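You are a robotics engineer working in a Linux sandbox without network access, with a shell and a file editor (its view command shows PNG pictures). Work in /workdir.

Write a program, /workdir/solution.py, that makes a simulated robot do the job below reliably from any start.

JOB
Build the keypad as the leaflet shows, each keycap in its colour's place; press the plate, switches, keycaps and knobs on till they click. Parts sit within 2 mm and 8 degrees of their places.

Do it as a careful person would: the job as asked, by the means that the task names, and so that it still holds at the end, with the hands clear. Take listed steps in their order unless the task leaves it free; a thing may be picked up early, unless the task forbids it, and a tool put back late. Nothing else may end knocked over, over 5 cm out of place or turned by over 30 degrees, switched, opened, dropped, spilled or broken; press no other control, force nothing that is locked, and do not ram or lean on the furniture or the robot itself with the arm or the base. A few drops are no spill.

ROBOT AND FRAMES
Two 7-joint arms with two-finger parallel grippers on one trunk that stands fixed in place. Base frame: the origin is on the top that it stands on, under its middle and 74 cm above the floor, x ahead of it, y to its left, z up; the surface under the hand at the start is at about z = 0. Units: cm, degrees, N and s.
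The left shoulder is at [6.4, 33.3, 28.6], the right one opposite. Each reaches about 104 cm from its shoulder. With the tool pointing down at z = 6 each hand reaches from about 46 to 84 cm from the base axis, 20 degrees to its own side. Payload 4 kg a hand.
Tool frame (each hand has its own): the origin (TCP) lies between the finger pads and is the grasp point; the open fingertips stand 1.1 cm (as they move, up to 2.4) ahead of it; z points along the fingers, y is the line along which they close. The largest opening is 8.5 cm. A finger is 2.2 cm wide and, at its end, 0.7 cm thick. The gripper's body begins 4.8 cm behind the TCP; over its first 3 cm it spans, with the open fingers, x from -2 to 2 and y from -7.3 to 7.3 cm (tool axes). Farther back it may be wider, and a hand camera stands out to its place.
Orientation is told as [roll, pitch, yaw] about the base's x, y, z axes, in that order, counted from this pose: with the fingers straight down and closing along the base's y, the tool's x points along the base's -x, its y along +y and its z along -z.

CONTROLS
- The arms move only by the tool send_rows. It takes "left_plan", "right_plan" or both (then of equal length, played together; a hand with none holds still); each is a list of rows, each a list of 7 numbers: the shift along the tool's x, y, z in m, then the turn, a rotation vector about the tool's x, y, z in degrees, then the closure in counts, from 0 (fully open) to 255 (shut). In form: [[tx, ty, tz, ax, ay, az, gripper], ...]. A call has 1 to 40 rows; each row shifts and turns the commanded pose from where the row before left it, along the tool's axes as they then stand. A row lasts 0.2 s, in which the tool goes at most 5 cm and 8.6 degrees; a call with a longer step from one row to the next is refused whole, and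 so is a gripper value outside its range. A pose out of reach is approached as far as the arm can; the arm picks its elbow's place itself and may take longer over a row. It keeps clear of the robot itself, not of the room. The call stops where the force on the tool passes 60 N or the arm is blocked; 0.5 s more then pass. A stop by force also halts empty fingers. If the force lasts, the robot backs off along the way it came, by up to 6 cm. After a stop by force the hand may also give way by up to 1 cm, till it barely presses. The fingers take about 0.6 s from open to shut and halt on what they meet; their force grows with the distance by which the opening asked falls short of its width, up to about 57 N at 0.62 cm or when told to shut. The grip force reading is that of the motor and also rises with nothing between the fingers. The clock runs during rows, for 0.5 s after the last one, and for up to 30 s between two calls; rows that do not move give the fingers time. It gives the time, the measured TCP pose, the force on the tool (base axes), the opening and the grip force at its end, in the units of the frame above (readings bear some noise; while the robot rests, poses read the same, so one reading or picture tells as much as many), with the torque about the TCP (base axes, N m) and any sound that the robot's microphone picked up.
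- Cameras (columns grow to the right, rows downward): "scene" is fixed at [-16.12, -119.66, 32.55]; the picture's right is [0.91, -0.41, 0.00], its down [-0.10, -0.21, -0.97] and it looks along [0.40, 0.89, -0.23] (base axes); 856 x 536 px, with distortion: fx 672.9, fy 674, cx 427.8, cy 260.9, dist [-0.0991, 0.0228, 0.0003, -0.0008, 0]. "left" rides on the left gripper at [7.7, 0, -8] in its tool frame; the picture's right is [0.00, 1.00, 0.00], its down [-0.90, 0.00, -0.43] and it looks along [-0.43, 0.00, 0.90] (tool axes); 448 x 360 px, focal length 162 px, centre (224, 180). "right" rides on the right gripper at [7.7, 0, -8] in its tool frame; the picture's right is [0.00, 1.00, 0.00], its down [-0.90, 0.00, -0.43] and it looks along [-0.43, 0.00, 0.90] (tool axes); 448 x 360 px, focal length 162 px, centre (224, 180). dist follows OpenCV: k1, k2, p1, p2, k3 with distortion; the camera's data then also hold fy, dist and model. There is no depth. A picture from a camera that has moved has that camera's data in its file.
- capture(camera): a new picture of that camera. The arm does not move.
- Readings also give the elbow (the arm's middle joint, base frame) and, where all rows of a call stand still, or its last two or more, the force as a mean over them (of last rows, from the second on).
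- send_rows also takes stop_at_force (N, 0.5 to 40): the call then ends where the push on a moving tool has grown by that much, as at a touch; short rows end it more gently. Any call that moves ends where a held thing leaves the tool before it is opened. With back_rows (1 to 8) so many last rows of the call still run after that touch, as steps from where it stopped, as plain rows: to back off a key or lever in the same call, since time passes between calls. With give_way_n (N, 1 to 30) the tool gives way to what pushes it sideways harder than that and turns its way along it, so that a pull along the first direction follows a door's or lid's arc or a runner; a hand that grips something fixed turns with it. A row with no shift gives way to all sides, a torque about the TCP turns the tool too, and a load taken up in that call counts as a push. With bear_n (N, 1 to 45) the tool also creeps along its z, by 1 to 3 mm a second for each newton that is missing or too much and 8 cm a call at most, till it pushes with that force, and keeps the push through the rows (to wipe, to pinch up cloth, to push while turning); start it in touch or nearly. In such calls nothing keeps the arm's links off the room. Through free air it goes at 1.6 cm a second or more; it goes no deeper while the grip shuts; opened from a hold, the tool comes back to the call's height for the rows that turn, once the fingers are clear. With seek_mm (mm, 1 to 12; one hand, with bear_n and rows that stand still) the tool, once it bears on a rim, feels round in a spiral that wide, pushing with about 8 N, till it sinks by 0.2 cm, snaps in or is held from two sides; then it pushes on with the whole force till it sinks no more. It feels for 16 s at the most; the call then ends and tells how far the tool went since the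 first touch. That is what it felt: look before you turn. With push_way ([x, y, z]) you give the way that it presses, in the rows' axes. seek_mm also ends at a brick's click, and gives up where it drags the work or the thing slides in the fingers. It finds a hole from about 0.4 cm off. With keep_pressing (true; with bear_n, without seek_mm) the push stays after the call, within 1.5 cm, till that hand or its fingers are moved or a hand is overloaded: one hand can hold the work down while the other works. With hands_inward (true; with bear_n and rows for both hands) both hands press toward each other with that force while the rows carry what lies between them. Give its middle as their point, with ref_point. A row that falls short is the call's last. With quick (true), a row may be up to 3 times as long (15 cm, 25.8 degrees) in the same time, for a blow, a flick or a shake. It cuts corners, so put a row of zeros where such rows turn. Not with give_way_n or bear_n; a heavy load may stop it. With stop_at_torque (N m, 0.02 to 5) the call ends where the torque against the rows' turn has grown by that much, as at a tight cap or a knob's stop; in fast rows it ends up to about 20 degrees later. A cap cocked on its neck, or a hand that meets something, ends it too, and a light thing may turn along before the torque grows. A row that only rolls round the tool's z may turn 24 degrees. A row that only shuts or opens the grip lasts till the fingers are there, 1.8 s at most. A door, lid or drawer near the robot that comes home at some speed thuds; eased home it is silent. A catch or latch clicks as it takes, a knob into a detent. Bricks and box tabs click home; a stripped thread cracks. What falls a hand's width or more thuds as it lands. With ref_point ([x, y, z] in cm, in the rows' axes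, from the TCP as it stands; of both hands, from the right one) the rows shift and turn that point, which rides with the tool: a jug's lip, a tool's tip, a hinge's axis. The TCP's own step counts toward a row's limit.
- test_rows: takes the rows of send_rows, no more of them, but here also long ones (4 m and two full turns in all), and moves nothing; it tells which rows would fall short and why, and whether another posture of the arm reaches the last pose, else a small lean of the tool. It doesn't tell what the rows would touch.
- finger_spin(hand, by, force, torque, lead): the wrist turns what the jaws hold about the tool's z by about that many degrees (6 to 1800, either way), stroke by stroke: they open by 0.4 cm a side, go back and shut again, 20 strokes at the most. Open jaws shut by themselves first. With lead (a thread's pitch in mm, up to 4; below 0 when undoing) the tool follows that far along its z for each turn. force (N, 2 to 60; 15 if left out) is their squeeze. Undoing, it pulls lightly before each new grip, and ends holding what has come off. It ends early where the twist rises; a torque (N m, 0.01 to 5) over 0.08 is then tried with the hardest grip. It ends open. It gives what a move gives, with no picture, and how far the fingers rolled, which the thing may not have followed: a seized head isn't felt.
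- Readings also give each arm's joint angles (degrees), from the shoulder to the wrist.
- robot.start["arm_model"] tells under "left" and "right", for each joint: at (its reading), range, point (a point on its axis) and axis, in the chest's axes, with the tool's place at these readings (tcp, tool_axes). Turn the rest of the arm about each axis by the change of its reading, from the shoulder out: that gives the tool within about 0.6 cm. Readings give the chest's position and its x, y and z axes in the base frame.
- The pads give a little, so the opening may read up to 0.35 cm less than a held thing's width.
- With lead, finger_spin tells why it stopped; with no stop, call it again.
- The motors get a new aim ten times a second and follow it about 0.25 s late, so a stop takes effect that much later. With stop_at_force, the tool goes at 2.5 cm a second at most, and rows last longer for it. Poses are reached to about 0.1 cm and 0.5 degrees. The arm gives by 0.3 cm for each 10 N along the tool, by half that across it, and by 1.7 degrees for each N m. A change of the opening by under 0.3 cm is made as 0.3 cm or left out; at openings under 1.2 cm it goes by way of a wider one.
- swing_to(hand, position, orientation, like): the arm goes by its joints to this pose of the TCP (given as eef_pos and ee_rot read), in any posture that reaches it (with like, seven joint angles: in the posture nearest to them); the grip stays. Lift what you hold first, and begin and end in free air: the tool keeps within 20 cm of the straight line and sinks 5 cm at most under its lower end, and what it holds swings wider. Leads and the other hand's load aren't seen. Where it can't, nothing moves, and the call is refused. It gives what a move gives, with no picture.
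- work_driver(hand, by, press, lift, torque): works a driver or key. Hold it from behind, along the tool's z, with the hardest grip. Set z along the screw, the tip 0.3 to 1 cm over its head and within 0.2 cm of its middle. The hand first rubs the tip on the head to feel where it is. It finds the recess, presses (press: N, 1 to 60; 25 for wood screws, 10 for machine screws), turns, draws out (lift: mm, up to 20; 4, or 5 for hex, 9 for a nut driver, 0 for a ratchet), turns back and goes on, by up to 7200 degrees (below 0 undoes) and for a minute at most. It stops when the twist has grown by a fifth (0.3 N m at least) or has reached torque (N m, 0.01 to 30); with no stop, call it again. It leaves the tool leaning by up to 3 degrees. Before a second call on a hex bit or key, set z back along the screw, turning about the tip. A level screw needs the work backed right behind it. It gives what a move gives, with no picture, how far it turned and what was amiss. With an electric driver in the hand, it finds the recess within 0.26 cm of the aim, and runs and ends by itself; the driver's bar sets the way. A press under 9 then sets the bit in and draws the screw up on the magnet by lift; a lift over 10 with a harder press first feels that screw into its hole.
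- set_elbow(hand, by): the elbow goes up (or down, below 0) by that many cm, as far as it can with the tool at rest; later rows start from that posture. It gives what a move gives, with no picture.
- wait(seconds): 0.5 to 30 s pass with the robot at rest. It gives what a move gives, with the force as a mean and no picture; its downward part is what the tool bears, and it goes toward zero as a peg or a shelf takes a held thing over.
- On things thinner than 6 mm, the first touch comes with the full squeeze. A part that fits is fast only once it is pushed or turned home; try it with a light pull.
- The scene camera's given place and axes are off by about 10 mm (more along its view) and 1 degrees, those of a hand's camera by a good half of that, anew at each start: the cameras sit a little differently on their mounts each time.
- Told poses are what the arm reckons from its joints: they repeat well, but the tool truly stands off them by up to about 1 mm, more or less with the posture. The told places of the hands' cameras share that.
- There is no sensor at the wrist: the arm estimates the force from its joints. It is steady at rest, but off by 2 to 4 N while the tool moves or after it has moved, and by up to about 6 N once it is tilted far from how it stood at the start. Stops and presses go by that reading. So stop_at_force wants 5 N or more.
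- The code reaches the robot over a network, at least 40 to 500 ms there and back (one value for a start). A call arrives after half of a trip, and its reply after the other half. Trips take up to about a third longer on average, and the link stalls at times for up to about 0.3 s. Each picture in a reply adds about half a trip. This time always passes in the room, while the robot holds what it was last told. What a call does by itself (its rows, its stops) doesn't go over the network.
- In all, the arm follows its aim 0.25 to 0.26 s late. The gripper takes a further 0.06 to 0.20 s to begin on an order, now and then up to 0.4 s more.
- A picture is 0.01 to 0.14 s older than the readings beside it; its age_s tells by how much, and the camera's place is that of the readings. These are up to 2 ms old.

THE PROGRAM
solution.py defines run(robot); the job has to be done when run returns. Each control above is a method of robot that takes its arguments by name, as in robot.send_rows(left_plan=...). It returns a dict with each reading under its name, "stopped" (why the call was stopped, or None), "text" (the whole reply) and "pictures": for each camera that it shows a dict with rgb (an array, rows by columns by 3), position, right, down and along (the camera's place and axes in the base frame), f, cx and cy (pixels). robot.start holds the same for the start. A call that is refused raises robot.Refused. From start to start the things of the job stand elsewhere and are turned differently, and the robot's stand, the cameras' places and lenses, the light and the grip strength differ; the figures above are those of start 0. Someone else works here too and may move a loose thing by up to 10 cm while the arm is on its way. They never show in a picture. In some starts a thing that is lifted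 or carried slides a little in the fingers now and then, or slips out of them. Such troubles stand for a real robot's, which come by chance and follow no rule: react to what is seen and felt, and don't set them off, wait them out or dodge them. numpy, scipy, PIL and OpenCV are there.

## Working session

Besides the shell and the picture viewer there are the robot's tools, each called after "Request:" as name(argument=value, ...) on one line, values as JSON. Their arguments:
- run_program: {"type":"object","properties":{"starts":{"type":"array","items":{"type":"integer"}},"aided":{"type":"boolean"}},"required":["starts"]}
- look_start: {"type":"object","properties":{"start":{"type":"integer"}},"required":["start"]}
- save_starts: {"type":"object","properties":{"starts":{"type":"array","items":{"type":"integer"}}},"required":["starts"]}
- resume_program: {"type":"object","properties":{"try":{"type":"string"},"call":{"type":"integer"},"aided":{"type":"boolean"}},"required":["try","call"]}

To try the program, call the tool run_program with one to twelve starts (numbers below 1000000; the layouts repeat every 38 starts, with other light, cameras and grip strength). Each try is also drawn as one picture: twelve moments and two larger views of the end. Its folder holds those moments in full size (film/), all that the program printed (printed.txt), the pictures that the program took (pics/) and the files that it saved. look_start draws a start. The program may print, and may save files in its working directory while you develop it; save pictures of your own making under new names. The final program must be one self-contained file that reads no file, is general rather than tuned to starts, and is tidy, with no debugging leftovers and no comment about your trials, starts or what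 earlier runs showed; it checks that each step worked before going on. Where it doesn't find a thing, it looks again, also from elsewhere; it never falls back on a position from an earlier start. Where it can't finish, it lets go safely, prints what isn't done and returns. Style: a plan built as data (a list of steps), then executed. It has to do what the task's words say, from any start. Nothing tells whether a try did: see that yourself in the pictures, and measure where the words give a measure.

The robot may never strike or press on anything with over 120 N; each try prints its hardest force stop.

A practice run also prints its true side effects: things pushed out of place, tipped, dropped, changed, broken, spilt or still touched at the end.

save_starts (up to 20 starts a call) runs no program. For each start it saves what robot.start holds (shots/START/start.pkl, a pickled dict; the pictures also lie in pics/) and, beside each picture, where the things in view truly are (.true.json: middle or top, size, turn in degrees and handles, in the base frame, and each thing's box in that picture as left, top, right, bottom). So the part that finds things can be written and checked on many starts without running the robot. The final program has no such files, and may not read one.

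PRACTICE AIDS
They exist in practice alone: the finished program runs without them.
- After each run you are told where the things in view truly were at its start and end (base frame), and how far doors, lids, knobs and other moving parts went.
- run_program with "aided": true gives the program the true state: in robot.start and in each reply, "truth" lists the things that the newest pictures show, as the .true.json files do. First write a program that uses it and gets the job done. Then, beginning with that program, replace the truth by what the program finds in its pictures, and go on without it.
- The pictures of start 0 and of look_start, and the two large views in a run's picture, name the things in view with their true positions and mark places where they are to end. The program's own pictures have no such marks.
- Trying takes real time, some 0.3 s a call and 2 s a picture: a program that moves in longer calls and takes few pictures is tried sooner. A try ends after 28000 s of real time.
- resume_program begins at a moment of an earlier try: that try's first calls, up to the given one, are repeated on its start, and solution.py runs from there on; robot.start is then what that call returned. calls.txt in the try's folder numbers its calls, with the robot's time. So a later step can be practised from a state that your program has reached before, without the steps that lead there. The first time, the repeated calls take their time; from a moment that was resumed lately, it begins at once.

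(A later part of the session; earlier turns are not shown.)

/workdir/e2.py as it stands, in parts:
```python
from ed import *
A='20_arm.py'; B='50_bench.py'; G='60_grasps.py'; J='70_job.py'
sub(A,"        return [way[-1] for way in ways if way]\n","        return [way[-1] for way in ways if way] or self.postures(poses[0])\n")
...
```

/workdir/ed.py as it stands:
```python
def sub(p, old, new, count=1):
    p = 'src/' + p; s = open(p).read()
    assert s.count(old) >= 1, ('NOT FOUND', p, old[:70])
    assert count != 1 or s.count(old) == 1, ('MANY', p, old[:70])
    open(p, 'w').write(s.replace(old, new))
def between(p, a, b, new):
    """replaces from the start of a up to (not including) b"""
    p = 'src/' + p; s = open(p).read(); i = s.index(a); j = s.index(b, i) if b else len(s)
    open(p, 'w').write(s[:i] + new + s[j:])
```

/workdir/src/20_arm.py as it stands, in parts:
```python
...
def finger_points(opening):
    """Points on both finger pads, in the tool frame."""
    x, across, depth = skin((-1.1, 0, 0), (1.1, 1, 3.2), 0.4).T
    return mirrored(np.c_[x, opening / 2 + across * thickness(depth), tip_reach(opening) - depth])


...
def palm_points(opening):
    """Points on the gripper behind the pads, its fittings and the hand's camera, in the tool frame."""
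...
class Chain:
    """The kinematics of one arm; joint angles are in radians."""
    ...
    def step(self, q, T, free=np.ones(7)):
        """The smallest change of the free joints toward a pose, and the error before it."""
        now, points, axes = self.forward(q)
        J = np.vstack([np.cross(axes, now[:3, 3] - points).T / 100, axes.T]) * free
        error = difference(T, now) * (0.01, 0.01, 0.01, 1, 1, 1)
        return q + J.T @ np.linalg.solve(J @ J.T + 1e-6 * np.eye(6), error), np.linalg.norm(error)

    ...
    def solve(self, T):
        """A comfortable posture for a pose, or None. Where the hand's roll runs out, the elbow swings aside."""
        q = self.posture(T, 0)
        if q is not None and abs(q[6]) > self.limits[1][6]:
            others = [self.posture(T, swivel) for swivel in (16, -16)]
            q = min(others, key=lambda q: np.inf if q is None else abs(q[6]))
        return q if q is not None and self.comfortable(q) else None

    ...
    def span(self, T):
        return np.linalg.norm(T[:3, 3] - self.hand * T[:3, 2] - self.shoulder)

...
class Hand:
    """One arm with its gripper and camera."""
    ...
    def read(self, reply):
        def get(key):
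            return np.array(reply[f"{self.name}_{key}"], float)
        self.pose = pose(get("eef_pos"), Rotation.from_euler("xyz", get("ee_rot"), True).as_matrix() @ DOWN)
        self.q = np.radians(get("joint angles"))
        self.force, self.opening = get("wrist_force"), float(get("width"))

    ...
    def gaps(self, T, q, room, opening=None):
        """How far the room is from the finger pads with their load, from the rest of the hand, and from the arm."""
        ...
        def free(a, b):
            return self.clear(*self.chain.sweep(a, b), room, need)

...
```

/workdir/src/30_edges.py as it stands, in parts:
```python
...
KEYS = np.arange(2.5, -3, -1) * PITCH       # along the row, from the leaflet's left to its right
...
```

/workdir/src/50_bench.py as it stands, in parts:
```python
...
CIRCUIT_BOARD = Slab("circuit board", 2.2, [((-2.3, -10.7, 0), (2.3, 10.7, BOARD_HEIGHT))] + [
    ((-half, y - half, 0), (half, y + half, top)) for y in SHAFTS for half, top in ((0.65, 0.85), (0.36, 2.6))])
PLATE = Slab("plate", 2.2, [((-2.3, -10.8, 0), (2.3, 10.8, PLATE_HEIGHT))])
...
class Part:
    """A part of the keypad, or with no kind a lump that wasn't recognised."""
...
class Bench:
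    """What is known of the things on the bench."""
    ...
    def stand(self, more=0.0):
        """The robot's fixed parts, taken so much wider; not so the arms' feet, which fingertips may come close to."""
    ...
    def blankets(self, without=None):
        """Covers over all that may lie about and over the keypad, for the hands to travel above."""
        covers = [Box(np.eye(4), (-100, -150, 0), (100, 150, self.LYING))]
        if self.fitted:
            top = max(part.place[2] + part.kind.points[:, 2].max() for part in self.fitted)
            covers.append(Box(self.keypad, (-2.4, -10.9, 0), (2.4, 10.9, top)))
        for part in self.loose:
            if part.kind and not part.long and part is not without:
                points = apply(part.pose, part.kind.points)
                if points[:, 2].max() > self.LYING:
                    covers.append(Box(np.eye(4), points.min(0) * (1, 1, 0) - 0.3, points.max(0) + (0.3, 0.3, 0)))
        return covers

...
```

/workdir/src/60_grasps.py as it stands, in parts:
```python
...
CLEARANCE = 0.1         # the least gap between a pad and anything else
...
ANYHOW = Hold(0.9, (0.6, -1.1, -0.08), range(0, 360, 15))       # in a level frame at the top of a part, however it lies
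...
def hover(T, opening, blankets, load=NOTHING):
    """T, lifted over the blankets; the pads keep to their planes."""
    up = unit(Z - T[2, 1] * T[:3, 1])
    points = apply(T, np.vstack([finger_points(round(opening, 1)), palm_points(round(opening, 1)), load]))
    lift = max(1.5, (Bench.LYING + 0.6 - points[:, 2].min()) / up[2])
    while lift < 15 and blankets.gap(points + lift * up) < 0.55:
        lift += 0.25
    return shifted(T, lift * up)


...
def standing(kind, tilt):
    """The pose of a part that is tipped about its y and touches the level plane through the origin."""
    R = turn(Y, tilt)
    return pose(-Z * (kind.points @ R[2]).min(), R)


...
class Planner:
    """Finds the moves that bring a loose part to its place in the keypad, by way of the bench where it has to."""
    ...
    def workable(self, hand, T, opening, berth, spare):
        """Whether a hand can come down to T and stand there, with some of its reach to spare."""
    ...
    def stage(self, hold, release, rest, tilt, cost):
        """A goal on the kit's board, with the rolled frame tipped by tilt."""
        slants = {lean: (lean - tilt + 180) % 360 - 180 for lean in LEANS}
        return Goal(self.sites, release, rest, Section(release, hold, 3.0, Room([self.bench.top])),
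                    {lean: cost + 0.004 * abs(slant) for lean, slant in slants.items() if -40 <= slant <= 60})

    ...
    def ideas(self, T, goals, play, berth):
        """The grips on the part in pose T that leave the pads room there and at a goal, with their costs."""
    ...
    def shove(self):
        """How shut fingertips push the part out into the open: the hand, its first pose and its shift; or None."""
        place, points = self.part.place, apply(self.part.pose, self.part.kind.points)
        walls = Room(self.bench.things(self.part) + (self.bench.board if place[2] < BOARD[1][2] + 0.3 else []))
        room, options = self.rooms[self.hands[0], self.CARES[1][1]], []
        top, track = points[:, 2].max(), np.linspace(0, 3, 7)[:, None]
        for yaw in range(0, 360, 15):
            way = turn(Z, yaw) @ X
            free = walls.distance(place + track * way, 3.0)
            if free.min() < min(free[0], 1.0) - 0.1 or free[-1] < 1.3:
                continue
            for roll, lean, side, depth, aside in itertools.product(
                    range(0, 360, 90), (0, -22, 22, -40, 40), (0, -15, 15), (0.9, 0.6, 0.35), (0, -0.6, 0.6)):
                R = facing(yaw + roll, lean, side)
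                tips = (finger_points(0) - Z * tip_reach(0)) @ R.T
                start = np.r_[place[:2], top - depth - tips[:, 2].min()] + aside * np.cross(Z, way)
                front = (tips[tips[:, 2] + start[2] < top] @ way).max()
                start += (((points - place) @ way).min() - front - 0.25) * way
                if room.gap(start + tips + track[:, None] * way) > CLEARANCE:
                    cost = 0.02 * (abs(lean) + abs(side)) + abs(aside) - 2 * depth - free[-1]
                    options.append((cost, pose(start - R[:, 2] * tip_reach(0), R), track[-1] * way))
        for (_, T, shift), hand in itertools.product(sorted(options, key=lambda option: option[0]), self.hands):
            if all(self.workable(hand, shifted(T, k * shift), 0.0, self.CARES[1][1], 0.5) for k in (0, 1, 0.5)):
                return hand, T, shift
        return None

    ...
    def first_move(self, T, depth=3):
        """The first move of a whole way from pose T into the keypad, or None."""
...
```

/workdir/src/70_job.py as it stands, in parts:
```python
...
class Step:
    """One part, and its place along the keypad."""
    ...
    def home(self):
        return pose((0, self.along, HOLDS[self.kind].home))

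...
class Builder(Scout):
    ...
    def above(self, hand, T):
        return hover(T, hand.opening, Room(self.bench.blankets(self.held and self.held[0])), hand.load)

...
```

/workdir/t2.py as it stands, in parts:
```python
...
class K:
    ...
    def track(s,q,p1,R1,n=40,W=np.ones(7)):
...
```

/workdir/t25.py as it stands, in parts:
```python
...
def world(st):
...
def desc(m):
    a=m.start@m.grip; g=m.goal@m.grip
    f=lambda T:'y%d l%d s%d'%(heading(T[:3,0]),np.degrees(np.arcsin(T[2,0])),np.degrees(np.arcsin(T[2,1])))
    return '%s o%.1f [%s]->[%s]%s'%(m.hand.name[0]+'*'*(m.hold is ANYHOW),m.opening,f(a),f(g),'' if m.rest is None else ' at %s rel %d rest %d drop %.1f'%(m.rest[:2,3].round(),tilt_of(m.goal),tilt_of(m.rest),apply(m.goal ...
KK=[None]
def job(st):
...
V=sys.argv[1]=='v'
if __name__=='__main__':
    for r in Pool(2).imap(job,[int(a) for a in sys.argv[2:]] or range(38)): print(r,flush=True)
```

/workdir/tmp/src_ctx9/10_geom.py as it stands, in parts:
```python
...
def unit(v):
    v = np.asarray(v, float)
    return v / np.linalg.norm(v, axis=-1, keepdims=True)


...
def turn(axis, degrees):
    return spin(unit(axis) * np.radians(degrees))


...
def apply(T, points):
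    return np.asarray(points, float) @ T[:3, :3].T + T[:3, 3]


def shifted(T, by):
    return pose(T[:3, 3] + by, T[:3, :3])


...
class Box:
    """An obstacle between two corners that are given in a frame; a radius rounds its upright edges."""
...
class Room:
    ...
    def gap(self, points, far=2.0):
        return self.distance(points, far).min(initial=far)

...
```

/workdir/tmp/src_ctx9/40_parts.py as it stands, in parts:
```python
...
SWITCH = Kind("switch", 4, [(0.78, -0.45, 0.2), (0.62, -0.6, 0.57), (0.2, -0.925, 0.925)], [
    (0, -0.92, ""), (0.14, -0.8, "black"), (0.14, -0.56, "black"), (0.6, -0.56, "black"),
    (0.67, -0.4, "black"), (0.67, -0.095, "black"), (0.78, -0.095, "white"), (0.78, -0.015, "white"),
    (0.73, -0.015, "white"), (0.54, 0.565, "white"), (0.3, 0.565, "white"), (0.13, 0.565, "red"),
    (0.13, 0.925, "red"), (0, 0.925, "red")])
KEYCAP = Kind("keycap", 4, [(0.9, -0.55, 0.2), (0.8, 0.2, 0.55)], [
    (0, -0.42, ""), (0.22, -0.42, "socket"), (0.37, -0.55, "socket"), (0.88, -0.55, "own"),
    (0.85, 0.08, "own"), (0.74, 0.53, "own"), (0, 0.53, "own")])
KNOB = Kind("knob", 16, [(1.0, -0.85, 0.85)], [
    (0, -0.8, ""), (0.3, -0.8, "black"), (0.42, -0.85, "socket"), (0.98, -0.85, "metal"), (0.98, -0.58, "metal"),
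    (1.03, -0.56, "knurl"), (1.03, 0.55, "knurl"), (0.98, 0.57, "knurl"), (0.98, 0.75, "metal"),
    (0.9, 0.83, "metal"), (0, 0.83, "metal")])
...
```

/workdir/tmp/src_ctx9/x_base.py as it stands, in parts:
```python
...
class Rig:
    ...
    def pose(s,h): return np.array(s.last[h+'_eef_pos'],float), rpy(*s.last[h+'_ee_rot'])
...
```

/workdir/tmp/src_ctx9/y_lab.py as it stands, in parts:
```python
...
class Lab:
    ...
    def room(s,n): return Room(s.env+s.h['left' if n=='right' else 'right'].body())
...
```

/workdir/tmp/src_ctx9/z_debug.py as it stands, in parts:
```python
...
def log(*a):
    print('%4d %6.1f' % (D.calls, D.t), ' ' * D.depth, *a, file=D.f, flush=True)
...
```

```bash
cd /workdir; cat > t75.py <<'EOF'
from t25 import *
def scene(P,kind=SWITCH,st=27):
    b,hands=world(st); b.loose=[p for p in b.loose if p.kind in(KEYCAP,KNOB)]
    b.fitted+=[Part(CIRCUIT_BOARD,None,Step(CIRCUIT_BOARD).home),Part(PLATE,None,Step(PLATE).home)]+[Part(SWITCH,None,Step(SWITCH,y).home) for y in KEYS[:5]]
    p=Part(kind,None,P); b.loose.append(p)
    return Planner(b,hands[::-1],p,b.keypad@Step(kind,KEYS[5]).home)
def lying(x,y,yaw,tilt,kind=SWITCH):
    return pose((x,y,0),turn(Z,yaw))@standing(kind,tilt)
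if __name__=='__main__':
  for P in (lying(8.9,-26.9,-70,31),lying(8.9,-26.9,20,31),lying(7,-27.25,-71,110),lying(7,-27.25,20,110),lying(10,-25,20,31),lying(7,-24,20,31),lying(4,-22,20,110),lying(0,-20,20,31)):
    pl=scene(P); t0=time.time(); m=pl.first_move(P); s=pl.shove()
    print(P[:3,3],m and desc(m),'| shove',s and (s[0].name,s[2]),'%.0fs'%(time.time()-t0))
    if not m:
        level=pose(Z*(np.ptp(apply(P,SWITCH.points)[:,2])+.1)); G=[pl.stage(ANYHOW,level,shifted(level,-.1*Z),0,0)]
        for play,berth,spare in pl.CARES:
            I=list(pl.ideas(P,G,play,berth)); why={}
            for c,op,fr,inn,g,goal in I:
              for h in pl.hands:
                T=fr@g; room=pl.rooms[h,berth]; op=round(op,1)
                q=h.chain.solve(T)
                w='span' if not Chain.SPAN[0]+spare<h.chain.span(T)<Chain.SPAN[1]-spare else 'palm' if room.gap(apply(T,palm_points(op)),.3)<.25 else 'ik' if q is None else 'arm' if h.gaps(T,q,room,op)[2]<.25 else 'way' if not pl.workable(h,T,op,berth,spare) else 'ok'
                why[h.name,w]=why.get((h.name,w),0)+1
            print('   ',len(I),why)
EOF
./py t75.py q 2>&1 | tail -30 | cut -c1-220
```

```text
[  8.9  -26.9    0.79] None | shove ('left', array([-2.12,  2.12,  0.  ])) 20s
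    100 {('left', 'way'): 14, ('right', 'way'): 9, ('right', 'span'): 76, ('left', 'palm'): 83, ('right', 'palm'): 13, ('left', 'ik'): 1, ('left', 'arm'): 2, ('right', 'arm'): 2}
    157 {('left', 'way'): 21, ('right', 'way'): 15, ('right', 'span'): 122, ('left', 'palm'): 130, ('left', 'span'): 4, ('right', 'palm'): 20, ('left', 'ik'): 2}
[  8.9  -26.9    0.79] None | shove ('left', array([-2.12,  2.12,  0.  ])) 26s
    100 {('left', 'way'): 14, ('right', 'way'): 9, ('right', 'span'): 76, ('left', 'palm'): 83, ('right', 'palm'): 13, ('left', 'ik'): 1, ('left', 'arm'): 2, ('right', 'arm'): 2}
    157 {('left', 'way'): 21, ('right', 'way'): 15, ('right', 'span'): 122, ('left', 'palm'): 130, ('left', 'span'): 4, ('right', 'palm'): 20, ('left', 'ik'): 2}
[  7.   -27.25   0.73] None | shove None 16s
    8 {('left', 'palm'): 8, ('right', 'span'): 8}
    56 {('left', 'way'): 2, ('right', 'span'): 44, ('left', 'palm'): 54, ('right', 'palm'): 12}
[  7.   -27.25   0.73] None | shove None 12s
    8 {('left', 'palm'): 8, ('right', 'span'): 8}
    56 {('left', 'way'): 2, ('right', 'span'): 44, ('left', 'palm'): 54, ('right', 'palm'): 12}
[ 10.   -25.     0.79] r o2.6 [y-160 l40 s0]->[y89 l10 s0] | shove ('left', array([-1.5,  2.6,  0. ])) 10s
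[  7.   -24.     0.79] r o2.6 [y-160 l40 s0]->[y89 l10 s0] | shove ('left', array([ 2.6, -1.5,  0. ])) 8s
Traceback (most recent call last):
  File "/workdir/t75.py", line 12, in <module>
    print(P[:3,3],m and desc(m),'| shove',s and (s[0].name,s[2]),'%.0fs'%(time.time()-t0))
                        ~~~~^^^
  File "/workdir/t25.py", line 35, in desc
    return '%s o%.1f [%s]->[%s]%s'%(m.hand.name[0]+'*'*(m.hold is ANYHOW),m.opening,f(a),f(g),'' if m.rest is None else ' at %s rel %d rest %d drop %.1f'%(m.rest[:2,3].round(),tilt_of(m.goal),tilt_of(m.rest),apply(m.goal
                                                                                                                                                                                                                            
AttributeError: 'NoneType' object has no attribute 'points'
```

```bash
cd /workdir; cat > tmp/e.py <<'EOF'
from ed import *
sub('60_grasps.py','''    """T, lifted over the blankets; the pads keep to their planes."""
    up = unit(Z - T[2, 1] * T[:3, 1])
    points = apply(T, np.vstack([finger_points(round(opening, 1)), palm_points(round(opening, 1)), load]))
    lift = max(1.5, (Bench.LYING + 0.6 - points[:, 2].min()) / up[2])
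    while lift < 15 and blankets.gap(points + lift * up) < 0.55:
        lift += 0.25
    return shifted(T, lift * up)
''','''    """T, lifted clear of the blankets, or else drawn back along the fingers; the pads keep to their planes."""
    points = apply(T, np.vstack([finger_points(round(opening, 1)), palm_points(round(opening, 1)), load]))
    ways = unit(Z - T[2, 1] * T[:3, 1]), -T[:3, 2]
    lifts = [lift * up for up in ways for lift in np.arange(
        max(1.5, (Bench.LYING + 0.6 - points[:, 2].min()) / max(up[2], 0.1)), 12, 0.25)]
    return shifted(T, next((lift for lift in lifts if blankets.gap(points + lift) >= 0.55), 4 * ways[0]))
''')
sub('50_bench.py','''        """Covers over all that may lie about and over the keypad, for the hands to travel above."""
        covers = [Box(np.eye(4), (-100, -150, 0), (100, 150, self.LYING))]
''','''        """Covers over all that may lie about, over the keypad and round the robot, for the hands to travel clear of."""
        covers = [Box(np.eye(4), (-100, -150, 0), (100, 150, self.LYING))] + self.stand(Hand.BERTH - 0.45)
''')
EOF
./py -c "exec(open('tmp/e.py').read())"; ./mk.sh; cat dev.py | head -5; sed -i 's/KK=\[None\]/KK=[SWITCH]/' t25.py; sed -i "s/s and (s\[0\].name,s\[2\])/s and (s[0].name,s[2],apply(s[1],Z*tip_reach(0)),s[1][:3,2])/" t75.py;  ./py t75.py q 2>&1 | tail -30 | cut -c1-220
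```

```text
import pickle,time,glob,sys
for f in sorted(glob.glob('src/[0-9][0-9]_*.py')): exec(compile(open(f).read(),f,'exec'))
np.set_printoptions(precision=3,suppress=True,linewidth=200)
class FH:
    def __init__(s,n): s.name=n; s.mount=np.eye(4); s.calibrated=False
[  8.9  -26.9    0.79] l* o3.2 [y-120 l50 s0]->[y-90 l50 s0] at [ 22. -28.] rel 30 rest 30 drop 0.1 | shove ('left', array([-2.6,  1.5,  0. ]), array([ 10.88, -28.04,   1.46]), array([-0.32, -0.56, -0.77])) 16s
[  8.9  -26.9    0.79] l* o3.1 [y75 l-30 s0]->[y90 l-30 s0] at [ 28. -27.] rel 30 rest 30 drop 0.1 | shove ('left', array([-2.6,  1.5,  0. ]), array([ 10.89, -28.05,   1.46]), array([-0.32, -0.56, -0.77])) 14s
[  7.   -27.25   0.73] l* o2.5 [y59 l-29 s0]->[y90 l-29 s0] at [ 28. -27.] rel 110 rest 110 drop 0.1 | shove None 12s
[  7.   -27.25   0.73] l* o2.5 [y59 l-35 s0]->[y89 l-35 s0] at [ 22. -28.] rel 110 rest 110 drop 0.1 | shove None 12s
[ 10.   -25.     0.79] r o2.6 [y-160 l40 s0]->[y89 l10 s0] | shove ('left', array([-1.5,  2.6,  0. ]), array([ 11.08, -26.87,   1.16]), array([-0.32, -0.19, -0.93])) 7s
[  7.   -24.     0.79] r o2.6 [y-160 l40 s0]->[y89 l10 s0] | shove ('left', array([ 2.6, -1.5,  0. ]), array([  4.83, -22.74,   1.34]), array([-0.41, -0.18, -0.9 ])) 8s
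[  4.   -22.     0.73] l o2.6 [y20 l-24 s0]->[y-90 l54 s0] at [ 22. -28.] rel 30 rest 30 drop -0.0 | shove ('left', array([ 0.78, -2.9 ,  0.  ]), array([  4.04, -19.84,   1.3 ]), array([-0.62, -0.17, -0.77])) 5s
[  0.   -20.     0.79] None | shove None 9s
    0 {}
    0 {}
```

```bash
cd /workdir; cat > tmp/e.py <<'EOF'
from ed import *
sub('60_grasps.py','''                if room.gap(start + tips + track[:, None] * way) > CLEARANCE:
                    cost = 0.02 * (abs(lean) + abs(side)) + abs(aside) - 2 * depth - free[-1]
''','''                swept = start + tips + track[:, None] * way
                if np.linalg.norm(swept - points.mean(0), axis=2).min() < 0.7 and room.gap(swept) > CLEARANCE:
                    cost = 0.02 * (abs(lean) + abs(side)) + abs(aside) - 2 * depth - free[-1] - way @ homeward
''')
sub('60_grasps.py','''        top, track = points[:, 2].max(), np.linspace(0, 3, 7)[:, None]
''','''        top, track, homeward = points[:, 2].max(), np.linspace(0, 3, 7)[:, None], unit(self.home[:3, 3] - place)
''')
EOF
./py -c "exec(open('tmp/e.py').read())"; ./mk.sh; sed -i 's/,lying(0,-20,20,31))/,lying(11.9,-38.3,168,110),lying(12.2,-33,20,31),lying(36.2,-66,0,31))/' t75.py; ./py t75.py q 2>&1 | tail -30 | sed 's/.*rest/rest/; s/array//g' | cut -c1-200;  ./lgs 038_start91 'switch at +3.2' 52 200
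```

```text
rest 30 drop 0.1 | shove ('left', ([ 2.6, -1.5,  0. ]), ([  6.88, -25.73,   1.46]), ([-0.32, -0.56, -0.77])) 14s
rest 30 drop 0.1 | shove ('left', ([ 2.6, -1.5,  0. ]), ([  6.87, -25.73,   1.46]), ([-0.32, -0.56, -0.77])) 13s
rest 110 drop 0.1 | shove None 14s
rest 110 drop 0.1 | shove None 12s
[ 10.   -25.     0.79] r o2.6 [y-160 l40 s0]->[y89 l10 s0] | shove ('left', ([ 2.12, -2.12,  0.  ]), ([  8.38, -23.38,   1.16]), ([-0.26, -0.26, -0.93])) 7s
[  7.   -24.     0.79] r o2.6 [y-160 l40 s0]->[y89 l10 s0] | shove ('left', ([ 2.6, -1.5,  0. ]), ([  4.83, -22.74,   1.34]), ([-0.41, -0.18, -0.9 ])) 7s
rest 30 drop -0.0 | shove None 5s
rest 136 drop -0.0 | shove ('right', ([-0., -3.,  0.]), ([ 11.9, -36.2,   1.3]), ([-0.64,  0.  , -0.77])) 11s
rest 30 drop 0.1 | shove None 13s
rest 30 drop 0.1 | shove ('right', ([ 2.12, -2.12,  0.  ]), ([ 34.32, -64.97,   1.3 ]), ([ 0.,  0., -1.])) 10s
 151 356.3 fit =========== switch at +3.2
 158 364.5 inspect = True left [20.29 -24.62 1.82] t35 y87 err [-0.21 -0.02 0.02] t31 y177.0 
 158 364.5 take left open 2.6 [21.39 -24.72 3.84] y-2 l-15 s-1 -> [21.56 -39.68 5.27] y-90 l20 s0 SEAT
 163 375.7 measure = [20.31 -24.61 1.82] t35 y-1 err [-0.19 -0.01 0.02] t31 y177.0 | moved [0.03 0.02 -0. 0.38 0.39 0.05] | gains [3.2 1.4] 
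 165 379.7 feel = False off [-0.02 0.04 -0.05] F [-1.6 -2. -0.6] w 2.64 
 167 382.1 take = opening 1.56 
 167 382.1 route = carry top 12 max 12 
 171 389.6 measure = [26. -39.94 6.34] t2 y-91 err [-0.09 0.06 -0.15] t4 y90.0 | moved [-0.03 -0.04 -0.13 1.44 1.23 -0.83] | gains [2.4 0.9] 
 171 389.6 sight_keypad = [21.55 -43.06 1.03] y0.00 match 1.00 
 175 397.3 feel = True off [0.02 -0.04 0.31] F [0.8 0.3 0.8] w 1.56 
 179 400.6 sight_keypad = [21.56 -43.04 0.98] y-0.05 match 1.00 
 179 400.6 measure = [21.55 -39.88 3.21] t18 y-86 err [-0.15 -0.09 -0.09] t20 y93.0 | moved [-0.01 0.03 0.01 17.97 -0.55 3.77] | gains [4.4 2.2] 
 179 400.6 TROUBLE in mount the switch doesn't sit right 
 179 400.6 recover 
 186 409.1 inspect = True left [21.53 -39.96 3.22] t16 y3 err [-0.17 -0.16 -0.08] t20 y93.0 (4s)
 186 409.1 press_with_fingertips 
 192 422.7 feel = False off [0.04 -0.02 0.3 ] F [1.1 0.4 4.1] w 0.00 
 193 424.5 bear = 10 {} tip [21.6 -40.75 4.25] F [0.2 2.5 10.1] w 0.00 
 194 426.3 bear = 16 {} tip [21.61 -40.77 4.24] F [-1.5 6.8 16.6] w 0.00 
 195 428.1 bear = 21 {} tip [21.62 -40.8 4.24] F [-1.2 8.7 21. ] w 0.00 
 196 429.9 bear = 7.0 {} tip [21.94 -40.88 4.51] F [4.3 0.2 9.3] w 0.00 
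 197 431.7 bear = 3.1 {} tip [21.75 -40.73 4.54] F [2.2 -1.4 2.8] w 0.00 
 198 432.9 detour = 3 
 205 451.6 feel = True off [0.01 0.01 0.67] F [-0.9 -0.6 3.3] w 0.00 
 206 453.4 bear = 10 {} tip [21.56 -39.15 4.7 ] F [-0.6 -0.3 8.8] w 0.00 
 207 455.2 bear = 16 {} tip [21.55 -39.18 4.65] F [-1.8 -1.6 18.3] w 0.00 
 208 457.0 bear = 21 {} tip [21.55 -39.18 4.65] F [-1.5 -1.7 22.1] w 0.00 
 209 458.8 bear = 26 {} tip [21.55 -39.2 4.61] F [-1.3 -1.6 25.3] w 0.00 
 210 460.6 bear = 32 {} tip [21.54 -39.22 4.59] F [-1.2 -1.7 34.4] w 0.00 
 211 462.4 bear = 38 {} tip [21.52 -39.23 4.57] F [-1.2 -1.9 37.7] w 0.00 
 212 464.2 bear = 45 {} tip [21.5 -39.24 4.54] F [-4. -3.7 47.5] w 0.00 
 213 466.0 bear = 15.833333333333334 {} tip [21.5 -39.25 4.57] F [-5.5 -3.9 15.7] w 0.00 
 214 467.8 bear = 5.233333333333333 {} tip [21.6 -39.12 4.7 ] F [-2.5 -0.8 3.7] w 0.00 
 215 469.0 TROUBLE in advance the switch doesn't click 
 215 469.0 recover 
 223 492.4 inspect = True right [21.71 -39.87 3.34] t20 y-96 err [0.01 0.03 0.05] t20 y83.0 
 223 492.4 dislodge 
 223 492.4 dislodge = False [21.71 -39.87 3.34] 
 223 492.4 take left* open 2.8 [21.69 -39.94 5.63] y75 l-10 s0 -> [30.37 -30.68 4.25] y90 l-10 s0 release 20 rest 20
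 227 527.8 measure = [21.65 -39.91 3.35] t21 y-94 err [-0.05 -0.01 0.05] t20 y83.0 | moved [-0.05 -0.04 0. -1.09 -0.04 1.78] | gains [2.4 1.9] 
 229 531.6 feel = False off [-0.05 -0.05 -0.06] F [0.3 -1.1 -0.3] w 2.80 
 232 535.2 take = opening 1.52 
 232 535.2 lay_down [30.37 -30.6 1.96]
 232 535.2 route = carry top 9 max 9 
 236 541.7 feel = False off [-0.04 -0.06 -0.05] F [-0.9 -1. -0.6] w 1.52 
```

```bash
cd /workdir; cat > t76.py <<'EOF'
import glob,re
out=[]
for f in sorted(glob.glob('runs/0[23][1389]_start*/log.txt')):
    L=open(f).read().splitlines(); step=''
    for i,l in enumerate(L):
        if '=====' in l: step=l.split('=== ')[1]
        if 'press_with_fingertips' in l and step.startswith('switch'):
            m=[x for x in L[i-3:i] if 'measure =' in x or 'inspect =' in x]
            if not m: continue
            t=[int(v) for v in re.findall(r' t(\d+) ',m[-1])]
            nxt=[x for x in L[i:i+40] if 'snap' in x or 'TROUBLE' in x]
            out.append((t[0],t[-1],'snap' in nxt[0]))
print(len(out),[o for o in sorted(out) if o[0]>=8 or not o[2]])
EOF
./py t76.py; ./lgs 038_start100 'purple keycap' 50 190 | grep -B12 -A3 "doesn't go in"
```

```text
387 [(4, 0, False), (8, 0, True), (8, 0, True), (8, 0, True), (8, 0, True), (8, 0, True), (8, 0, True), (8, 0, True), (8, 0, True), (8, 0, True), (8, 0, True), (8, 0, True), (8, 0, True), (8, 0, True), (8, 0, True), (8, 0, True), (8, 0, True), (8, 0, True), (8, 0, True), (8, 0, True), (9, 0, True), (9, 0, True), (9, 0, True), (9, 0, True), (9, 0, True), (9, 0, True), (9, 0, True), (9, 0, True), (9, 0, True), (9, 0, True), (10, 0, True), (10, 0, True), (10, 0, True), (10, 0, True), (10, 0, True), (11, 0, True), (11, 0, True), (11, 0, True), (11, 0, True), (12, 0, True), (12, 0, True), (12, 0, True), (12, 0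, True), (13, 0, True), (15, 0, True), (15, 20, False), (16, 20, False), (16, 20, True)]
 599 1366.0 feel = False off [0.02 -0.05 -0. ] F [-0.4 2.4 1.6] w 1.80 
 610 1386.4 inspect = True right [31.09 -56.53 1.55] t0 y-0 err [0.09 -0.03 -0.06] t0 y180.0 (4s)
 610 1386.4 take right open 2.9 [30.76 -56.53 3.79] y-0 l20 s0 -> [21.75 -46.62 6.32] y90 l20 s0 SEAT
 615 1401.9 measure = [31.06 -56.59 1.55] t1 y-0 err [0.06 -0.09 -0.06] t0 y180.0 | moved [-0.02 -0.05 0. 0.27 -0.58 0.17] | gains [4.2 2.7] 
 617 1406.5 feel = False off [-0.02 -0.07 0.05] F [0.4 0. 1. ] w 2.87 
 619 1409.5 take = opening 1.80 
 619 1409.5 route = carry top 8 max 8 
 622 1414.3 measure = [26.26 -46.34 6.11] t1 y90 err [0.06 0.06 -0. ] t0 y-90.0 | moved [0.01 -0.02 0.04 -0.89 0.23 0.17] | gains [2.3 2.3] 
 622 1414.3 sight_keypad = [21.76 -43.12 1.03] y-0.17 match 1.00 
 625 1420.6 feel = True off [-0.06 0.01 0.47] F [-1. 0.6 0. ] w 1.77 
 626 1427.3 ! send_rows stopped in row 6 (right hand): it sank and bears again, or is held from two sides; the commanded pose is now t the right tool went since the first touch: [-0.13, -0.1
 626 1427.3 bear = 10 {'seek_mm': 3} tip [21.63 -45.83 4.48] F [1.4 1.9 0.8] w 1.77 
 627 1428.7 TROUBLE in insert the keycap doesn't go in 
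 627 1428.7 recover 
 629 1431.1 lay_down [31.09 -56.53 1.55]
 629 1431.1 route = carry top 10 max 10 
```

```bash
cd /workdir; ./lgs 038_start105 'knob at +8.2' 150 185 | grep -v "route =\|detour\|bear =\|recover\|dislodge $" | head -64
```

```text
 652 1458.3 fit =========== knob at +8.2
 660 1474.2 inspect = True right [14.66 -18.89 1.04] t91 y92 err [0.07 0.01 0.04] t90 y91.0 
 660 1474.2 take left open 3.0 [14.05 -18.91 2.95] y-178 l-6 s0 -> [30.47 -29.15 3.6 ] y-90 l57 s0 release 28 rest 0
 667 1514.8 measure = [14.55 -18.93 1.04] t92 y-50 err [-0.04 -0.03 0.04] t90 y91.0 | moved [-0.1 -0.04 -0.01 -2.46 -0.76 -0. ] | gains [4.2 1.8] 
 669 1519.6 feel = False off [0.01 0.03 -0.07] F [1.2 2. 1.1] w 3.07 
 671 1522.9 take = opening 2.00 
 671 1522.9 lay_down [30.47 -30.58 2.21]
 676 1537.9 feel = False off [-0.01 -0.03 0.14] F [-0.7 0.6 2.2] w 2.00 
 685 1555.2 inspect = True left [30.49 -30.15 1.85] t0 y-0 err [-0.01 -0.15 -0.06] t0 y140.0 
 685 1555.2 take left open 3.0 [30.46 -30.15 3.78] y-0 l20 s0 -> [21.67 -34.71 6.33] y-90 l20 s0 SEAT
 690 1571.0 measure = [30.54 -30.09 1.85] t2 y0 err [0.04 -0.09 -0.06] t0 y140.0 | moved [0.05 0.06 -0. 0.26 -2.14 0.49] | gains [3.9 3.3] 
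 692 1575.4 feel = False off [-0. -0.01 -0.02] F [0.1 3.3 -0.1] w 3.11 
 694 1578.3 take = opening 2.00 
 698 1587.8 measure = [26.2 -34.72 6.28] t1 y-90 err [0.1 -0.02 -0.13] t2 y50.0 | moved [-0.02 -0.03 -0.11 -1.18 0.17 0.17] | gains [3.4 2.5] 
 698 1587.8 sight_keypad = [21.67 -43.1 1.03] y-0.06 match 1.00 
 703 1596.6 feel = True off [0.01 -0.02 0.84] F [-0.4 1.2 -0.3] w 2.00 
 712 1609.7 sight_keypad = [21.7 -43.08 1.04] y-0.05 match 1.00 
 712 1609.7 measure = [21.75 -35.23 4.31] t23 y-91 err [0.05 -0.43 -0.2 ] t0 y54.0 | moved [0.06 -0.33 -0.13 -23.23 1.75 -0.84] | gains [1.9 4. ] 
 712 1609.7 TROUBLE in mount the knob doesn't sit right 
 719 1619.6 inspect = True left [22.44 -35.49 3.6 ] t23 y-164 err [0.74 -0.69 -0.91] t0 y54.0 
 719 1619.6 take left open 3.0 [21.97 -34.72 5.59] y122 l-3 s0 -> [21.7 -34.95 6.58] y-90 l20 s0 SEAT
 726 1640.2 measure = [22.33 -35.77 3.61] t21 y123 err [0.64 -0.97 -0.9 ] t0 y54.0 | moved [-0.11 -0.28 0.01 2.32 -0.29 2.19] | gains [3.6 2.6] 
 728 1643.8 feel = True off [-0.06 0.02 1.36] F [0.4 2.7 2.6] w 3.07 
 728 1643.8 TROUBLE in take the fingers meet something by the knob 
 735 1654.8 inspect = True left [21.19 -35.78 3.51] t28 y-115 err [-0.51 -0.99 -0.99] t0 y54.0 
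 740 1709.0 feel = False off [-0. -0.02 0.02] F [0.3 0.4 0.4] w 0.00 
 741 1710.6 feel = True off [2.48 -0.15 0.14] F [1. -2.2 2.4] w 0.00 
 742 1711.9 dislodge = True [20.69 -35.92 3.51] 
 747 1721.8 inspect = True right [21.01 -35.55 3.17] t59 y97 err [-0.69 2.25 0.18] t0 y-180.0 
 747 1721.8 search_all search all
 755 1748.1 swing = POSTURE OFF [-14. 0. -15. -0. 0. 0. -1.] 
 812 1898.5 take_stock = sw[21 -36 59] kn[24 -68 1] (8s)
 816 1911.9 inspect = True right [24.45 -67.56 1.85] t0 y4 err [-0.05 0.04 -0.06] t0 y7.0 
 816 1911.9 take right open 3.0 [24.04 -67.59 3.75] y4 l30 s0 -> [21.91 -34.53 6.3 ] y-120 l30 s0 SEAT
 821 1928.2 measure = [24.47 -67.56 1.85] t1 y3 err [-0.03 0.04 -0.06] t0 y7.0 | moved [0.01 0. -0. -0.17 -0.48 -0.61] | gains [3.3 3.3] 
 823 1932.6 feel = False off [0. 0.01 0.02] F [0.3 0.8 0.5] w 3.07 
 825 1935.5 take = opening 2.00 
 826 1937.0 ! REFUSED swing_to it found no way there; nothing moved
 827 1945.5 ! REFUSED swing_to it found no way there; nothing moved
 831 1956.1 measure = [26.2 -34.93 6.32] t1 y-120 err [0. -0.03 -0.09] t1 y-116.0 | moved [-0.01 -0.01 -0.01 0.76 -0.58 0.04] | gains [1.4 2.6] 
 831 1956.1 sight_keypad = [21.65 -43. 1.02] y0.09 match 0.91 
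 834 1960.8 ! send_rows heard: snap
 837 1964.9 reach = off [-0.01 0.02 0.05 0.19 0.08 -0.15] 
 838 1966.5 feel = True off [-0.03 -0.04 1.26] F [1.4 0.4 0.9] w 1.96 
 840 1969.0 fit =========== knob at -8.2
 852 2012.7 inspect = True right [20.21 -35.58 3.09] t80 y-5 err [-1.49 -0.77 -1.32] t0 y48.0 (9s)
 852 2012.7 take left* open 3.1 [19.41 -35.58 5.44] y-0 l-0 s0 -> [30.47 -31.38 4.57] y90 l-0 s0 release 80 rest 80
 856 2061.2 TROUBLE in measure the knob isn't where it should be gains [0.6 0.9]
 862 2070.7 ! REFUSED swing_to it found no way there; nothing moved
 869 2089.2 inspect = True left [20.49 -34.95 3.28] t33 y51 err [-1.22 -0.15 -1.13] t0 y48.0 (9s)
 869 2089.2 dislodge = False [20.49 -34.95 3.28] (7s)
 869 2089.2 take left* open 3.6 [19.39 -34.95 5.66] y-0 l0 s0 -> [30.47 -31.68 4.73] y90 l0 s0 release 33 rest 33
 872 2129.0 TROUBLE in measure the knob isn't where it should be gains [0.3 0.1]
 880 2143.5 inspect = True left [20.49 -34.18 3.24] t88 y2 err [-1.12 0.63 -1.16] t0 y48.0 
 880 2143.5 dislodge = False [20.49 -34.18 3.24] (8s)
 880 2143.5 take left* open 3.7 [19.78 -33.47 5.49] y-45 l0 s0 -> [30.47 -31.58 4.41] y90 l0 s0 release 88 rest 88
 883 2177.8 TROUBLE in measure the knob isn't where it should be gains [1.1 0.5]
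 894 2198.9 inspect = True left [19.97 -33.32 3.14] t35 y99 err [-1.72 4.48 0.14] t0 y-180.0 (8s)
 894 2198.9 search_all search all
 923 2260.8 swing = POSTURE OFF [-14. 0. -15. -0. 0. -0. -0.] 
 961 2354.4 take_stock = sw[20 -33 35] kn[14 -46 90] (9s)
 965 2382.9 inspect = True right [14.1 -45.64 1.04] t89 y-81 err [0.01 0.06 0.04] t90 y-81.0 
 965 2382.9 take right open 3.0 [14.74 -45.54 2.83] y-171 l31 s0 -> [19. -59.71 3.82] y90 l30 s0 release 90 rest 90
 970 2417.6 measure = [14.07 -45.66 1.04] t88 y-171 err [-0.02 0.04 0.04] t90 y-81.0 | moved [-0.03 -0.02 -0. -0.04 0.32 -0.08] | gains [5.1 2.4] 
```

```bash
cd /workdir; cat src/40_parts.py
```

```text
# ---------------------------------------------------------------- the small parts, and their poses in pictures

class Kind:
    """The shape of a small part: a stack of bands round its z axis, about the middle of its height.

    blocks lists (half width, bottom, top) of solids that enclose it. profile lists (half width, height, paint of
    the band that ends there) from the bottom up.
    """

    long = False

    def __init__(self, name, sides, blocks, profile):
        self.name, self.sides, self.blocks = name, sides, blocks
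        halves, heights = np.array([ring[:2] for ring in profile]).T
        self.half, self.low, self.high = halves.max(), heights.min(), heights.max()
        angles = 2 * np.pi * (np.arange(sides + 1) - 0.5) / sides
        ring = np.c_[np.cos(angles), np.sin(angles)] / np.cos(np.pi / sides) ** (1 if sides == 4 else 0.5)
        rings = np.array([np.c_[ring * half, np.full(sides + 1, z)] for half, z in zip(halves, heights)])
        self.quads = np.stack([rings[:-1, :-1], rings[:-1, 1:], rings[1:, 1:], rings[1:, :-1]], 2).reshape(-1, 4, 3)
        self.normals = unit(np.cross(self.quads[:, 2] - self.quads[:, 0], self.quads[:, 3] - self.quads[:, 1]))
        self.points = rings.reshape(-1, 3)
        band, side = np.divmod(np.arange(len(self.quads)), sides)
        flat = np.abs(self.normals[:, 2]) > 0.999
        _, first, facet = np.unique(band * sides + np.where(flat, 0, side), return_index=True, return_inverse=True)
        self.facet = facet + 1          # each flat piece has one colour; 0 is the background
        self.paints = np.array([""] + [profile[b + 1][2] for b in band[first]])
        self.palette = np.unique(self.paints[1:])
        self.facet_normals = np.vstack([np.zeros(3), self.normals[first]])

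    def solids(self, T, slack=0.0):
        return [Box(T, (-half - slack, -half - slack, low - slack), (half + slack, half + slack, high + slack),
                    slack if self.sides == 4 else half + slack) for half, low, high in self.blocks]

    def symmetric(self, T, like):
        """The pose nearest to like in which the part looks as it does in T."""
        R = T[:3, :3].T @ like[:3, :3]
        roll = np.degrees(np.arctan2(R[1, 0] - R[0, 1], R[0, 0] + R[1, 1]))
        return T @ pose(R=turn(Z, 90 * round(roll / 90) if self.sides == 4 else roll))

    def drawn(self, T, lens, size, fine):
        """The facet at each point of a square picture, fine times finer than its pixels. T is in the camera."""
        eye = apply(inverse(T), np.zeros(3))
        shown = np.flatnonzero(np.einsum("ij,ij->i", eye - self.quads[:, 0], self.normals) > 0)
        z = self.quads[shown][:, (0, 2), 2]
        shown = shown[np.argsort(-np.maximum(np.maximum(z.min(1) - eye[2], eye[2] - z.max(1)), 0), kind="stable")]
        local = apply(T, self.quads[shown])
        pixels = np.round(16 * (fine * (lens * local[..., :2] / local[..., 2:] + size / 2) - 0.5)).astype(np.int32)
        image = np.zeros((size * fine,) * 2, np.uint8)
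        for quad, facet in zip(pixels, self.facet[shown].tolist()):
            cv2.fillConvexPoly(image, quad, facet, shift=4)
        return image


SWITCH = Kind("switch", 4, [(0.78, -0.45, 0.2), (0.62, -0.6, 0.57), (0.2, -0.925, 0.925)], [
    (0, -0.92, ""), (0.14, -0.8, "black"), (0.14, -0.56, "black"), (0.6, -0.56, "black"),
    (0.67, -0.4, "black"), (0.67, -0.095, "black"), (0.78, -0.095, "white"), (0.78, -0.015, "white"),
    (0.73, -0.015, "white"), (0.54, 0.565, "white"), (0.3, 0.565, "white"), (0.13, 0.565, "red"),
    (0.13, 0.925, "red"), (0, 0.925, "red")])
KEYCAP = Kind("keycap", 4, [(0.9, -0.55, 0.2), (0.8, 0.2, 0.55)], [
    (0, -0.42, ""), (0.22, -0.42, "socket"), (0.37, -0.55, "socket"), (0.88, -0.55, "own"),
    (0.85, 0.08, "own"), (0.74, 0.53, "own"), (0, 0.53, "own")])
KNOB = Kind("knob", 16, [(1.0, -0.85, 0.85)], [
    (0, -0.8, ""), (0.3, -0.8, "black"), (0.42, -0.85, "socket"), (0.98, -0.85, "metal"), (0.98, -0.58, "metal"),
    (1.03, -0.56, "knurl"), (1.03, 0.55, "knurl"), (0.98, 0.57, "knurl"), (0.98, 0.75, "metal"),
    (0.9, 0.83, "metal"), (0, 0.83, "metal")])


SUITS = {
    "black": {"black": 1, "white": 0.3}, "white": {"white": 1, "black": 0.3, "red": 0.3},
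    "red": {"red": 1, "white": 0.3, "black": 0.3}, "own": {"own": 1, "white": 0.45, "black": 0.45},
    "socket": {"own": 1, "white": 0.7, "black": 1, "wood": 0.3},
    "metal": {"white": 1, "wood": 0.45, "black": 0.2}, "knurl": {"white": 0.85, "wood": 0.45, "black": 0.6}}


def slopes(image):
    """The gradient of a picture (rows x columns x channels x 2)."""
    return np.stack([cv2.Sobel(image, -1, *way, scale=0.125).reshape(image.shape) for way in ((1, 0), (0, 1))], -1)


def directions(slope, grain):
    """The direction of the edge at each pixel, as a vector of twice its angle; near 1 long at a clear edge."""
    x, y = slope[..., 0], slope[..., 1]
    return np.stack([(x * x - y * y).sum(-1), (2 * x * y).sum(-1)], -1) / ((x * x + y * y).sum(-1) + grain)[..., None]


class Patch:
    """The piece of a picture round a point, as a camera would see it that is aimed at that point."""

    SCALE = 14.0        # pixels a cm

    def __init__(self, shot, point, size):
        self.size = size
        eye = shot.camera[:3, 3]
        along = unit(point - eye)
        right = unit(np.cross(shot.camera[:3, 1], along))
        self.camera = pose(eye, np.c_[right, np.cross(along, right), along])
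        self.depth = np.linalg.norm(point - eye)
        self.lens = self.SCALE * self.depth
        ticks = (np.arange(size) + 0.5 - size / 2) / self.SCALE
        self.local = np.stack([*np.meshgrid(ticks, ticks), np.full((size, size), self.depth)], -1)
        pixels = shot.project(apply(self.camera, self.local))
        self.rgb, self.free = sample(shot.rgb, pixels), np.float32(sample(shot.free, pixels) > 0.99)
        self.tints, self.grain = sample(shot.tints, pixels), (0.012 + 0.02 * np.median(self.rgb)) ** 2

    def project(self, points):
        local = apply(inverse(self.camera), points)
        return self.lens * local[..., :2] / local[..., 2:] + (self.size - 1) / 2

    def evidence(self, kind, colour):
        """For each of the kind's paints, from -1 to 1: how well each pixel suits it."""
        suits = [[SUITS[paint].get("own" if tint == colour else tint, 0.0) for paint in kind.palette] for tint in TINTS]
        return (2 * self.tints @ np.float32(suits) - 1) * self.free[..., None]

    def matches(self, kind, colour, attitudes):
        """How well the part suits the patch in each attitude, at every second pixel (rows x columns x attitudes)."""
        size, centre = 36, self.camera[:3, :3].T
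        labels = np.array([kind.drawn(pose(Z * self.depth, centre @ R), self.lens, size, 1) for R in attitudes])
        paints = np.float32(kind.paints[:, None] == kind.palette)
        stripes = (kind.paints == "knurl") * (np.arange(len(paints)) % 2)
        looks = np.float32(np.c_[0.35 * kind.facet_normals, 0.5 * stripes, paints])[labels]
        outlines = directions(slopes(looks.reshape(-1, size, looks.shape[-1])), 0.03).reshape(*labels.shape, 2)
        stamps = np.concatenate([0.5 * paints[labels], outlines], 3).transpose(0, 3, 1, 2)
        seen = directions(slopes(self.rgb), self.grain) * self.free[..., None]
        layers = np.dstack([self.evidence(kind, colour), blurred(seen.astype(np.float32), 1.0)])
        windows = np.lib.stride_tricks.sliding_window_view(layers, (size, size), (0, 1))[::2, ::2]
        return windows.reshape(*windows.shape[:2], -1) @ stamps.reshape(len(stamps), -1).T / self.SCALE ** 2

    def explain(self, kind, colour, T, room):
        """Draws a part over the background round it, with the colours that suit the picture best.

        Gives that drawing's slopes, what it leaves unexplained, the weight of each pixel, the points that
        the pixels show, and the areas (cm2) in which it explains the picture's edges and its tints.
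        """
        n, fine = self.size, 3
        local = inverse(self.camera) @ T
        labels = kind.drawn(local, self.lens, n, fine)
        cells = labels.reshape(n, fine, n, fine).transpose(0, 2, 1, 3).reshape(n * n, -1)
        count = len(kind.paints)
        cover = np.bincount((np.arange(n * n)[:, None] * count + cells).ravel(), minlength=n * n * count)
        cover = cover.reshape(n, n, count)
        facets = 1 + np.flatnonzero(cover.sum((0, 1))[1:])
        cover = blurred(np.float32(cover[..., facets]) / fine ** 2, 0.85)
        inside = cover.sum(2, keepdims=True)
        middle = labels[1::fine, 1::fine]
        first = np.searchsorted(kind.facet, np.maximum(middle, 1))
        normals, anchors = kind.normals[first] @ local[:3, :3].T, apply(local, kind.quads[first, 0])
        far = np.clip((normals * anchors).sum(2) / np.minimum((normals * self.local).sum(2), -1e-3),
                      *(local[2, 3] + np.array([-1.2, 1.2])) / self.depth)
        far = (blurred(far * (middle > 0), 0.8) + 1e-3 * local[2, 3] / self.depth) / (
            blurred(1.0 * (middle > 0), 0.8) + 1e-3)
        points = apply(self.camera, self.local * far[..., None])
        weight = self.free * (inside[..., 0] > 0.02)
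        weight[weight > 0] = ~room.hides(self.camera[:3, 3], points[weight > 0], 0.3)
        outside = (self.free[..., None] * np.exp(-inside / 0.03)).astype(np.float32)
        ground = (blurred(self.rgb * outside, 1.6) + 1e-3 * blurred(self.rgb * outside, 5) + 1e-9) / (
            blurred(outside, 1.6) + 1e-3 * blurred(outside, 5) + 2e-9)
        A = cover[weight > 0]
        same = np.float32(kind.paints[facets][:, None] == kind.paints[facets])
        ridge = 0.3 * (np.eye(len(facets)) - same / same.sum(1)) + 1e-4 * np.eye(len(facets))
        colours = np.linalg.solve(A.T @ A + ridge, A.T @ (self.rgb - (1 - inside) * ground)[weight > 0])
        colours = np.clip(colours, 0, 1.05).astype(np.float32)
        misfit = self.rgb - (1 - inside) * ground - cover @ colours
        drawn = slopes(cover @ colours) - slopes(inside) * ground[..., None]
        seen = slopes(self.rgb)
        edges = np.log((self.grain + (seen ** 2).sum((2, 3))) / (self.grain + ((seen - drawn) ** 2).sum((2, 3))))
        paint = (cover @ np.float32(kind.paints[facets][:, None] == kind.palette) * self.evidence(kind, colour)).sum(2)
        return drawn, misfit, weight, points, np.tensordot([edges, paint], weight) / self.SCALE ** 2


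@dataclass
class Fit:
    """The pose of a small part, and how well it explains the pictures."""
    pose: np.ndarray
    gains: np.ndarray           # for each picture: of edges, and of tints

    @property
    def score(self):
        return self.gains.mean(0).sum()

    @property
    def convincing(self):
        """Whether it explains the pictures well, and two of them at least each by itself."""
        shown = (self.gains[:, 0] > 0.7) & (self.gains.sum(1) > 1.5)
        return self.score > 2.2 and self.gains[:, 0].mean() > 1.2 and shown.sum() >= min(2, len(shown))


def refine(kind, colour, shots, guess, doubt, room, start=None):
    """Fits a small part to several pictures, each of which may be off by the error of its told pose."""
    T = guess if start is None else start
    patches = [Patch(shot, T[:3, 3], 48) for shot in shots]
    offsets, gains = np.zeros((len(shots), 2)), np.zeros((len(shots), 2))
    prior = np.linalg.inv(doubt)
    for _ in range(12):
        H = np.diag(np.r_[np.zeros(6), np.full(offsets.size, 1 / 0.04 ** 2)])
        H[:6, :6] = prior
        pull = np.r_[prior @ difference(guess, T), -offsets.ravel() / 0.04 ** 2]
        for k, patch in enumerate(patches):
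            across = patch.camera[:3, :2]
            drawn, misfit, weight, points, gains[k] = patch.explain(kind, colour, shifted(T, across @ offsets[k]), room)
            use = weight > 0
            if use.sum() < 30:
                continue
            push = -patch.SCALE * drawn[use] @ across.T
            J = np.zeros((use.sum(), 3, len(H)))
            J[..., :3], J[..., 3:6] = push, np.cross((points[use] - T[:3, 3])[:, None], push)
            J[..., 6 + 2 * k:8 + 2 * k] = push @ across
            error = (misfit[use] ** 2).mean(1)
            noise = 2 * np.median(error) + 0.01 ** 2
            trust = np.repeat(1 / (noise + error / 3) / 12, 3)
            J = J.reshape(-1, len(H))
            H, pull = H + J.T @ (J * trust[:, None]), pull + J.T @ (trust * misfit[use].ravel())
        step = np.linalg.solve(H, pull)
        step *= min(1.4, 0.15 / (np.linalg.norm(step[:6]) + 1e-9))
        T, offsets = nudged(T, step[:6]), offsets + step[6:].reshape(-1, 2)
        if np.linalg.norm(step[:6]) < 0.006:
            break
    return Fit(T, gains)


def attitudes(kind):
    """The ways in which a part may lie, about 15 degrees apart."""
    def tipped(tilts, rolls, yaws):
        return [turn(Z, yaw) @ turn(X, tilt) @ turn(Z, roll) for tilt in tilts for roll in rolls for yaw in yaws]

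    square = kind.sides == 4
    return np.array(tipped((0, 180), (0,), range(0, 90 if square else 1, 10))
                    + tipped((15, 30, 45, 60, 75, 92, 110, 125, 140), (0,), range(0, 360, 12))
                    + tipped((25, 45) if square else (), (22, 45, 68), range(0, 360, 24)))


def search(kind, colour, shots, near, room, tries=6):
    """The poses that suit the pictures best, for a part that lies within 1 cm of a point."""
    ways = attitudes(kind)
    places = near + np.stack(np.meshgrid(*[np.arange(-0.9, 0.95, 0.15)] * 3), -1).reshape(-1, 3)
    places = places[room.distance(places) > 0.3] if room.distance(places).max() > 0.3 else places
    total = 0
    for shot in shots:
        patch = Patch(shot, near, 72)
        matches = patch.matches(kind, colour, ways)
        column, row = np.clip(np.round((patch.project(places) - 17.5) / 2).astype(int), 0, len(matches) - 1).T
        total = total + matches[row, column]
    starts = []
    for k in np.argsort(-total.max(0)):
        T = pose(places[total[:, k].argmax()], ways[k])
        if all(apart(kind.symmetric(T, other), other)[1] > 22 for other in starts):
            starts.append(T)
        if len(starts) == tries:
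            break
    fits = [refine(kind, colour, shots, T, spread(0.5, 20), room) for T in starts]
    return sorted(fits, key=lambda fit: -fit.score)


def socket_end(T, shots):
    """1 where the pictures show a knob's socket in its underside as T has it, -1 where in its top, else 0."""
    ring = np.array([(np.cos(a), np.sin(a), 0) for a in np.radians(np.arange(0, 360, 20))])
    votes = 0.0
    for shot in shots:
        slant = unit(shot.camera[:3, 3] - T[:3, 3]) @ T[:3, 2]
        face = apply(T, np.array([0.1, 0.22, 0.34, 0.58, 0.68])[:, None, None] * ring + Z * np.sign(slant) * KNOB.high)
        if abs(slant) > 0.45 and shot.sees(face).all():
            light = np.log(sample(shot.rgb, shot.project(face)).mean(2) + 0.05)
            votes += slant * (1 if np.sqrt(np.mean((light[:3] - light[3:].mean(0)) ** 2)) < 0.17 else -1)
    return int(np.sign(votes))
```

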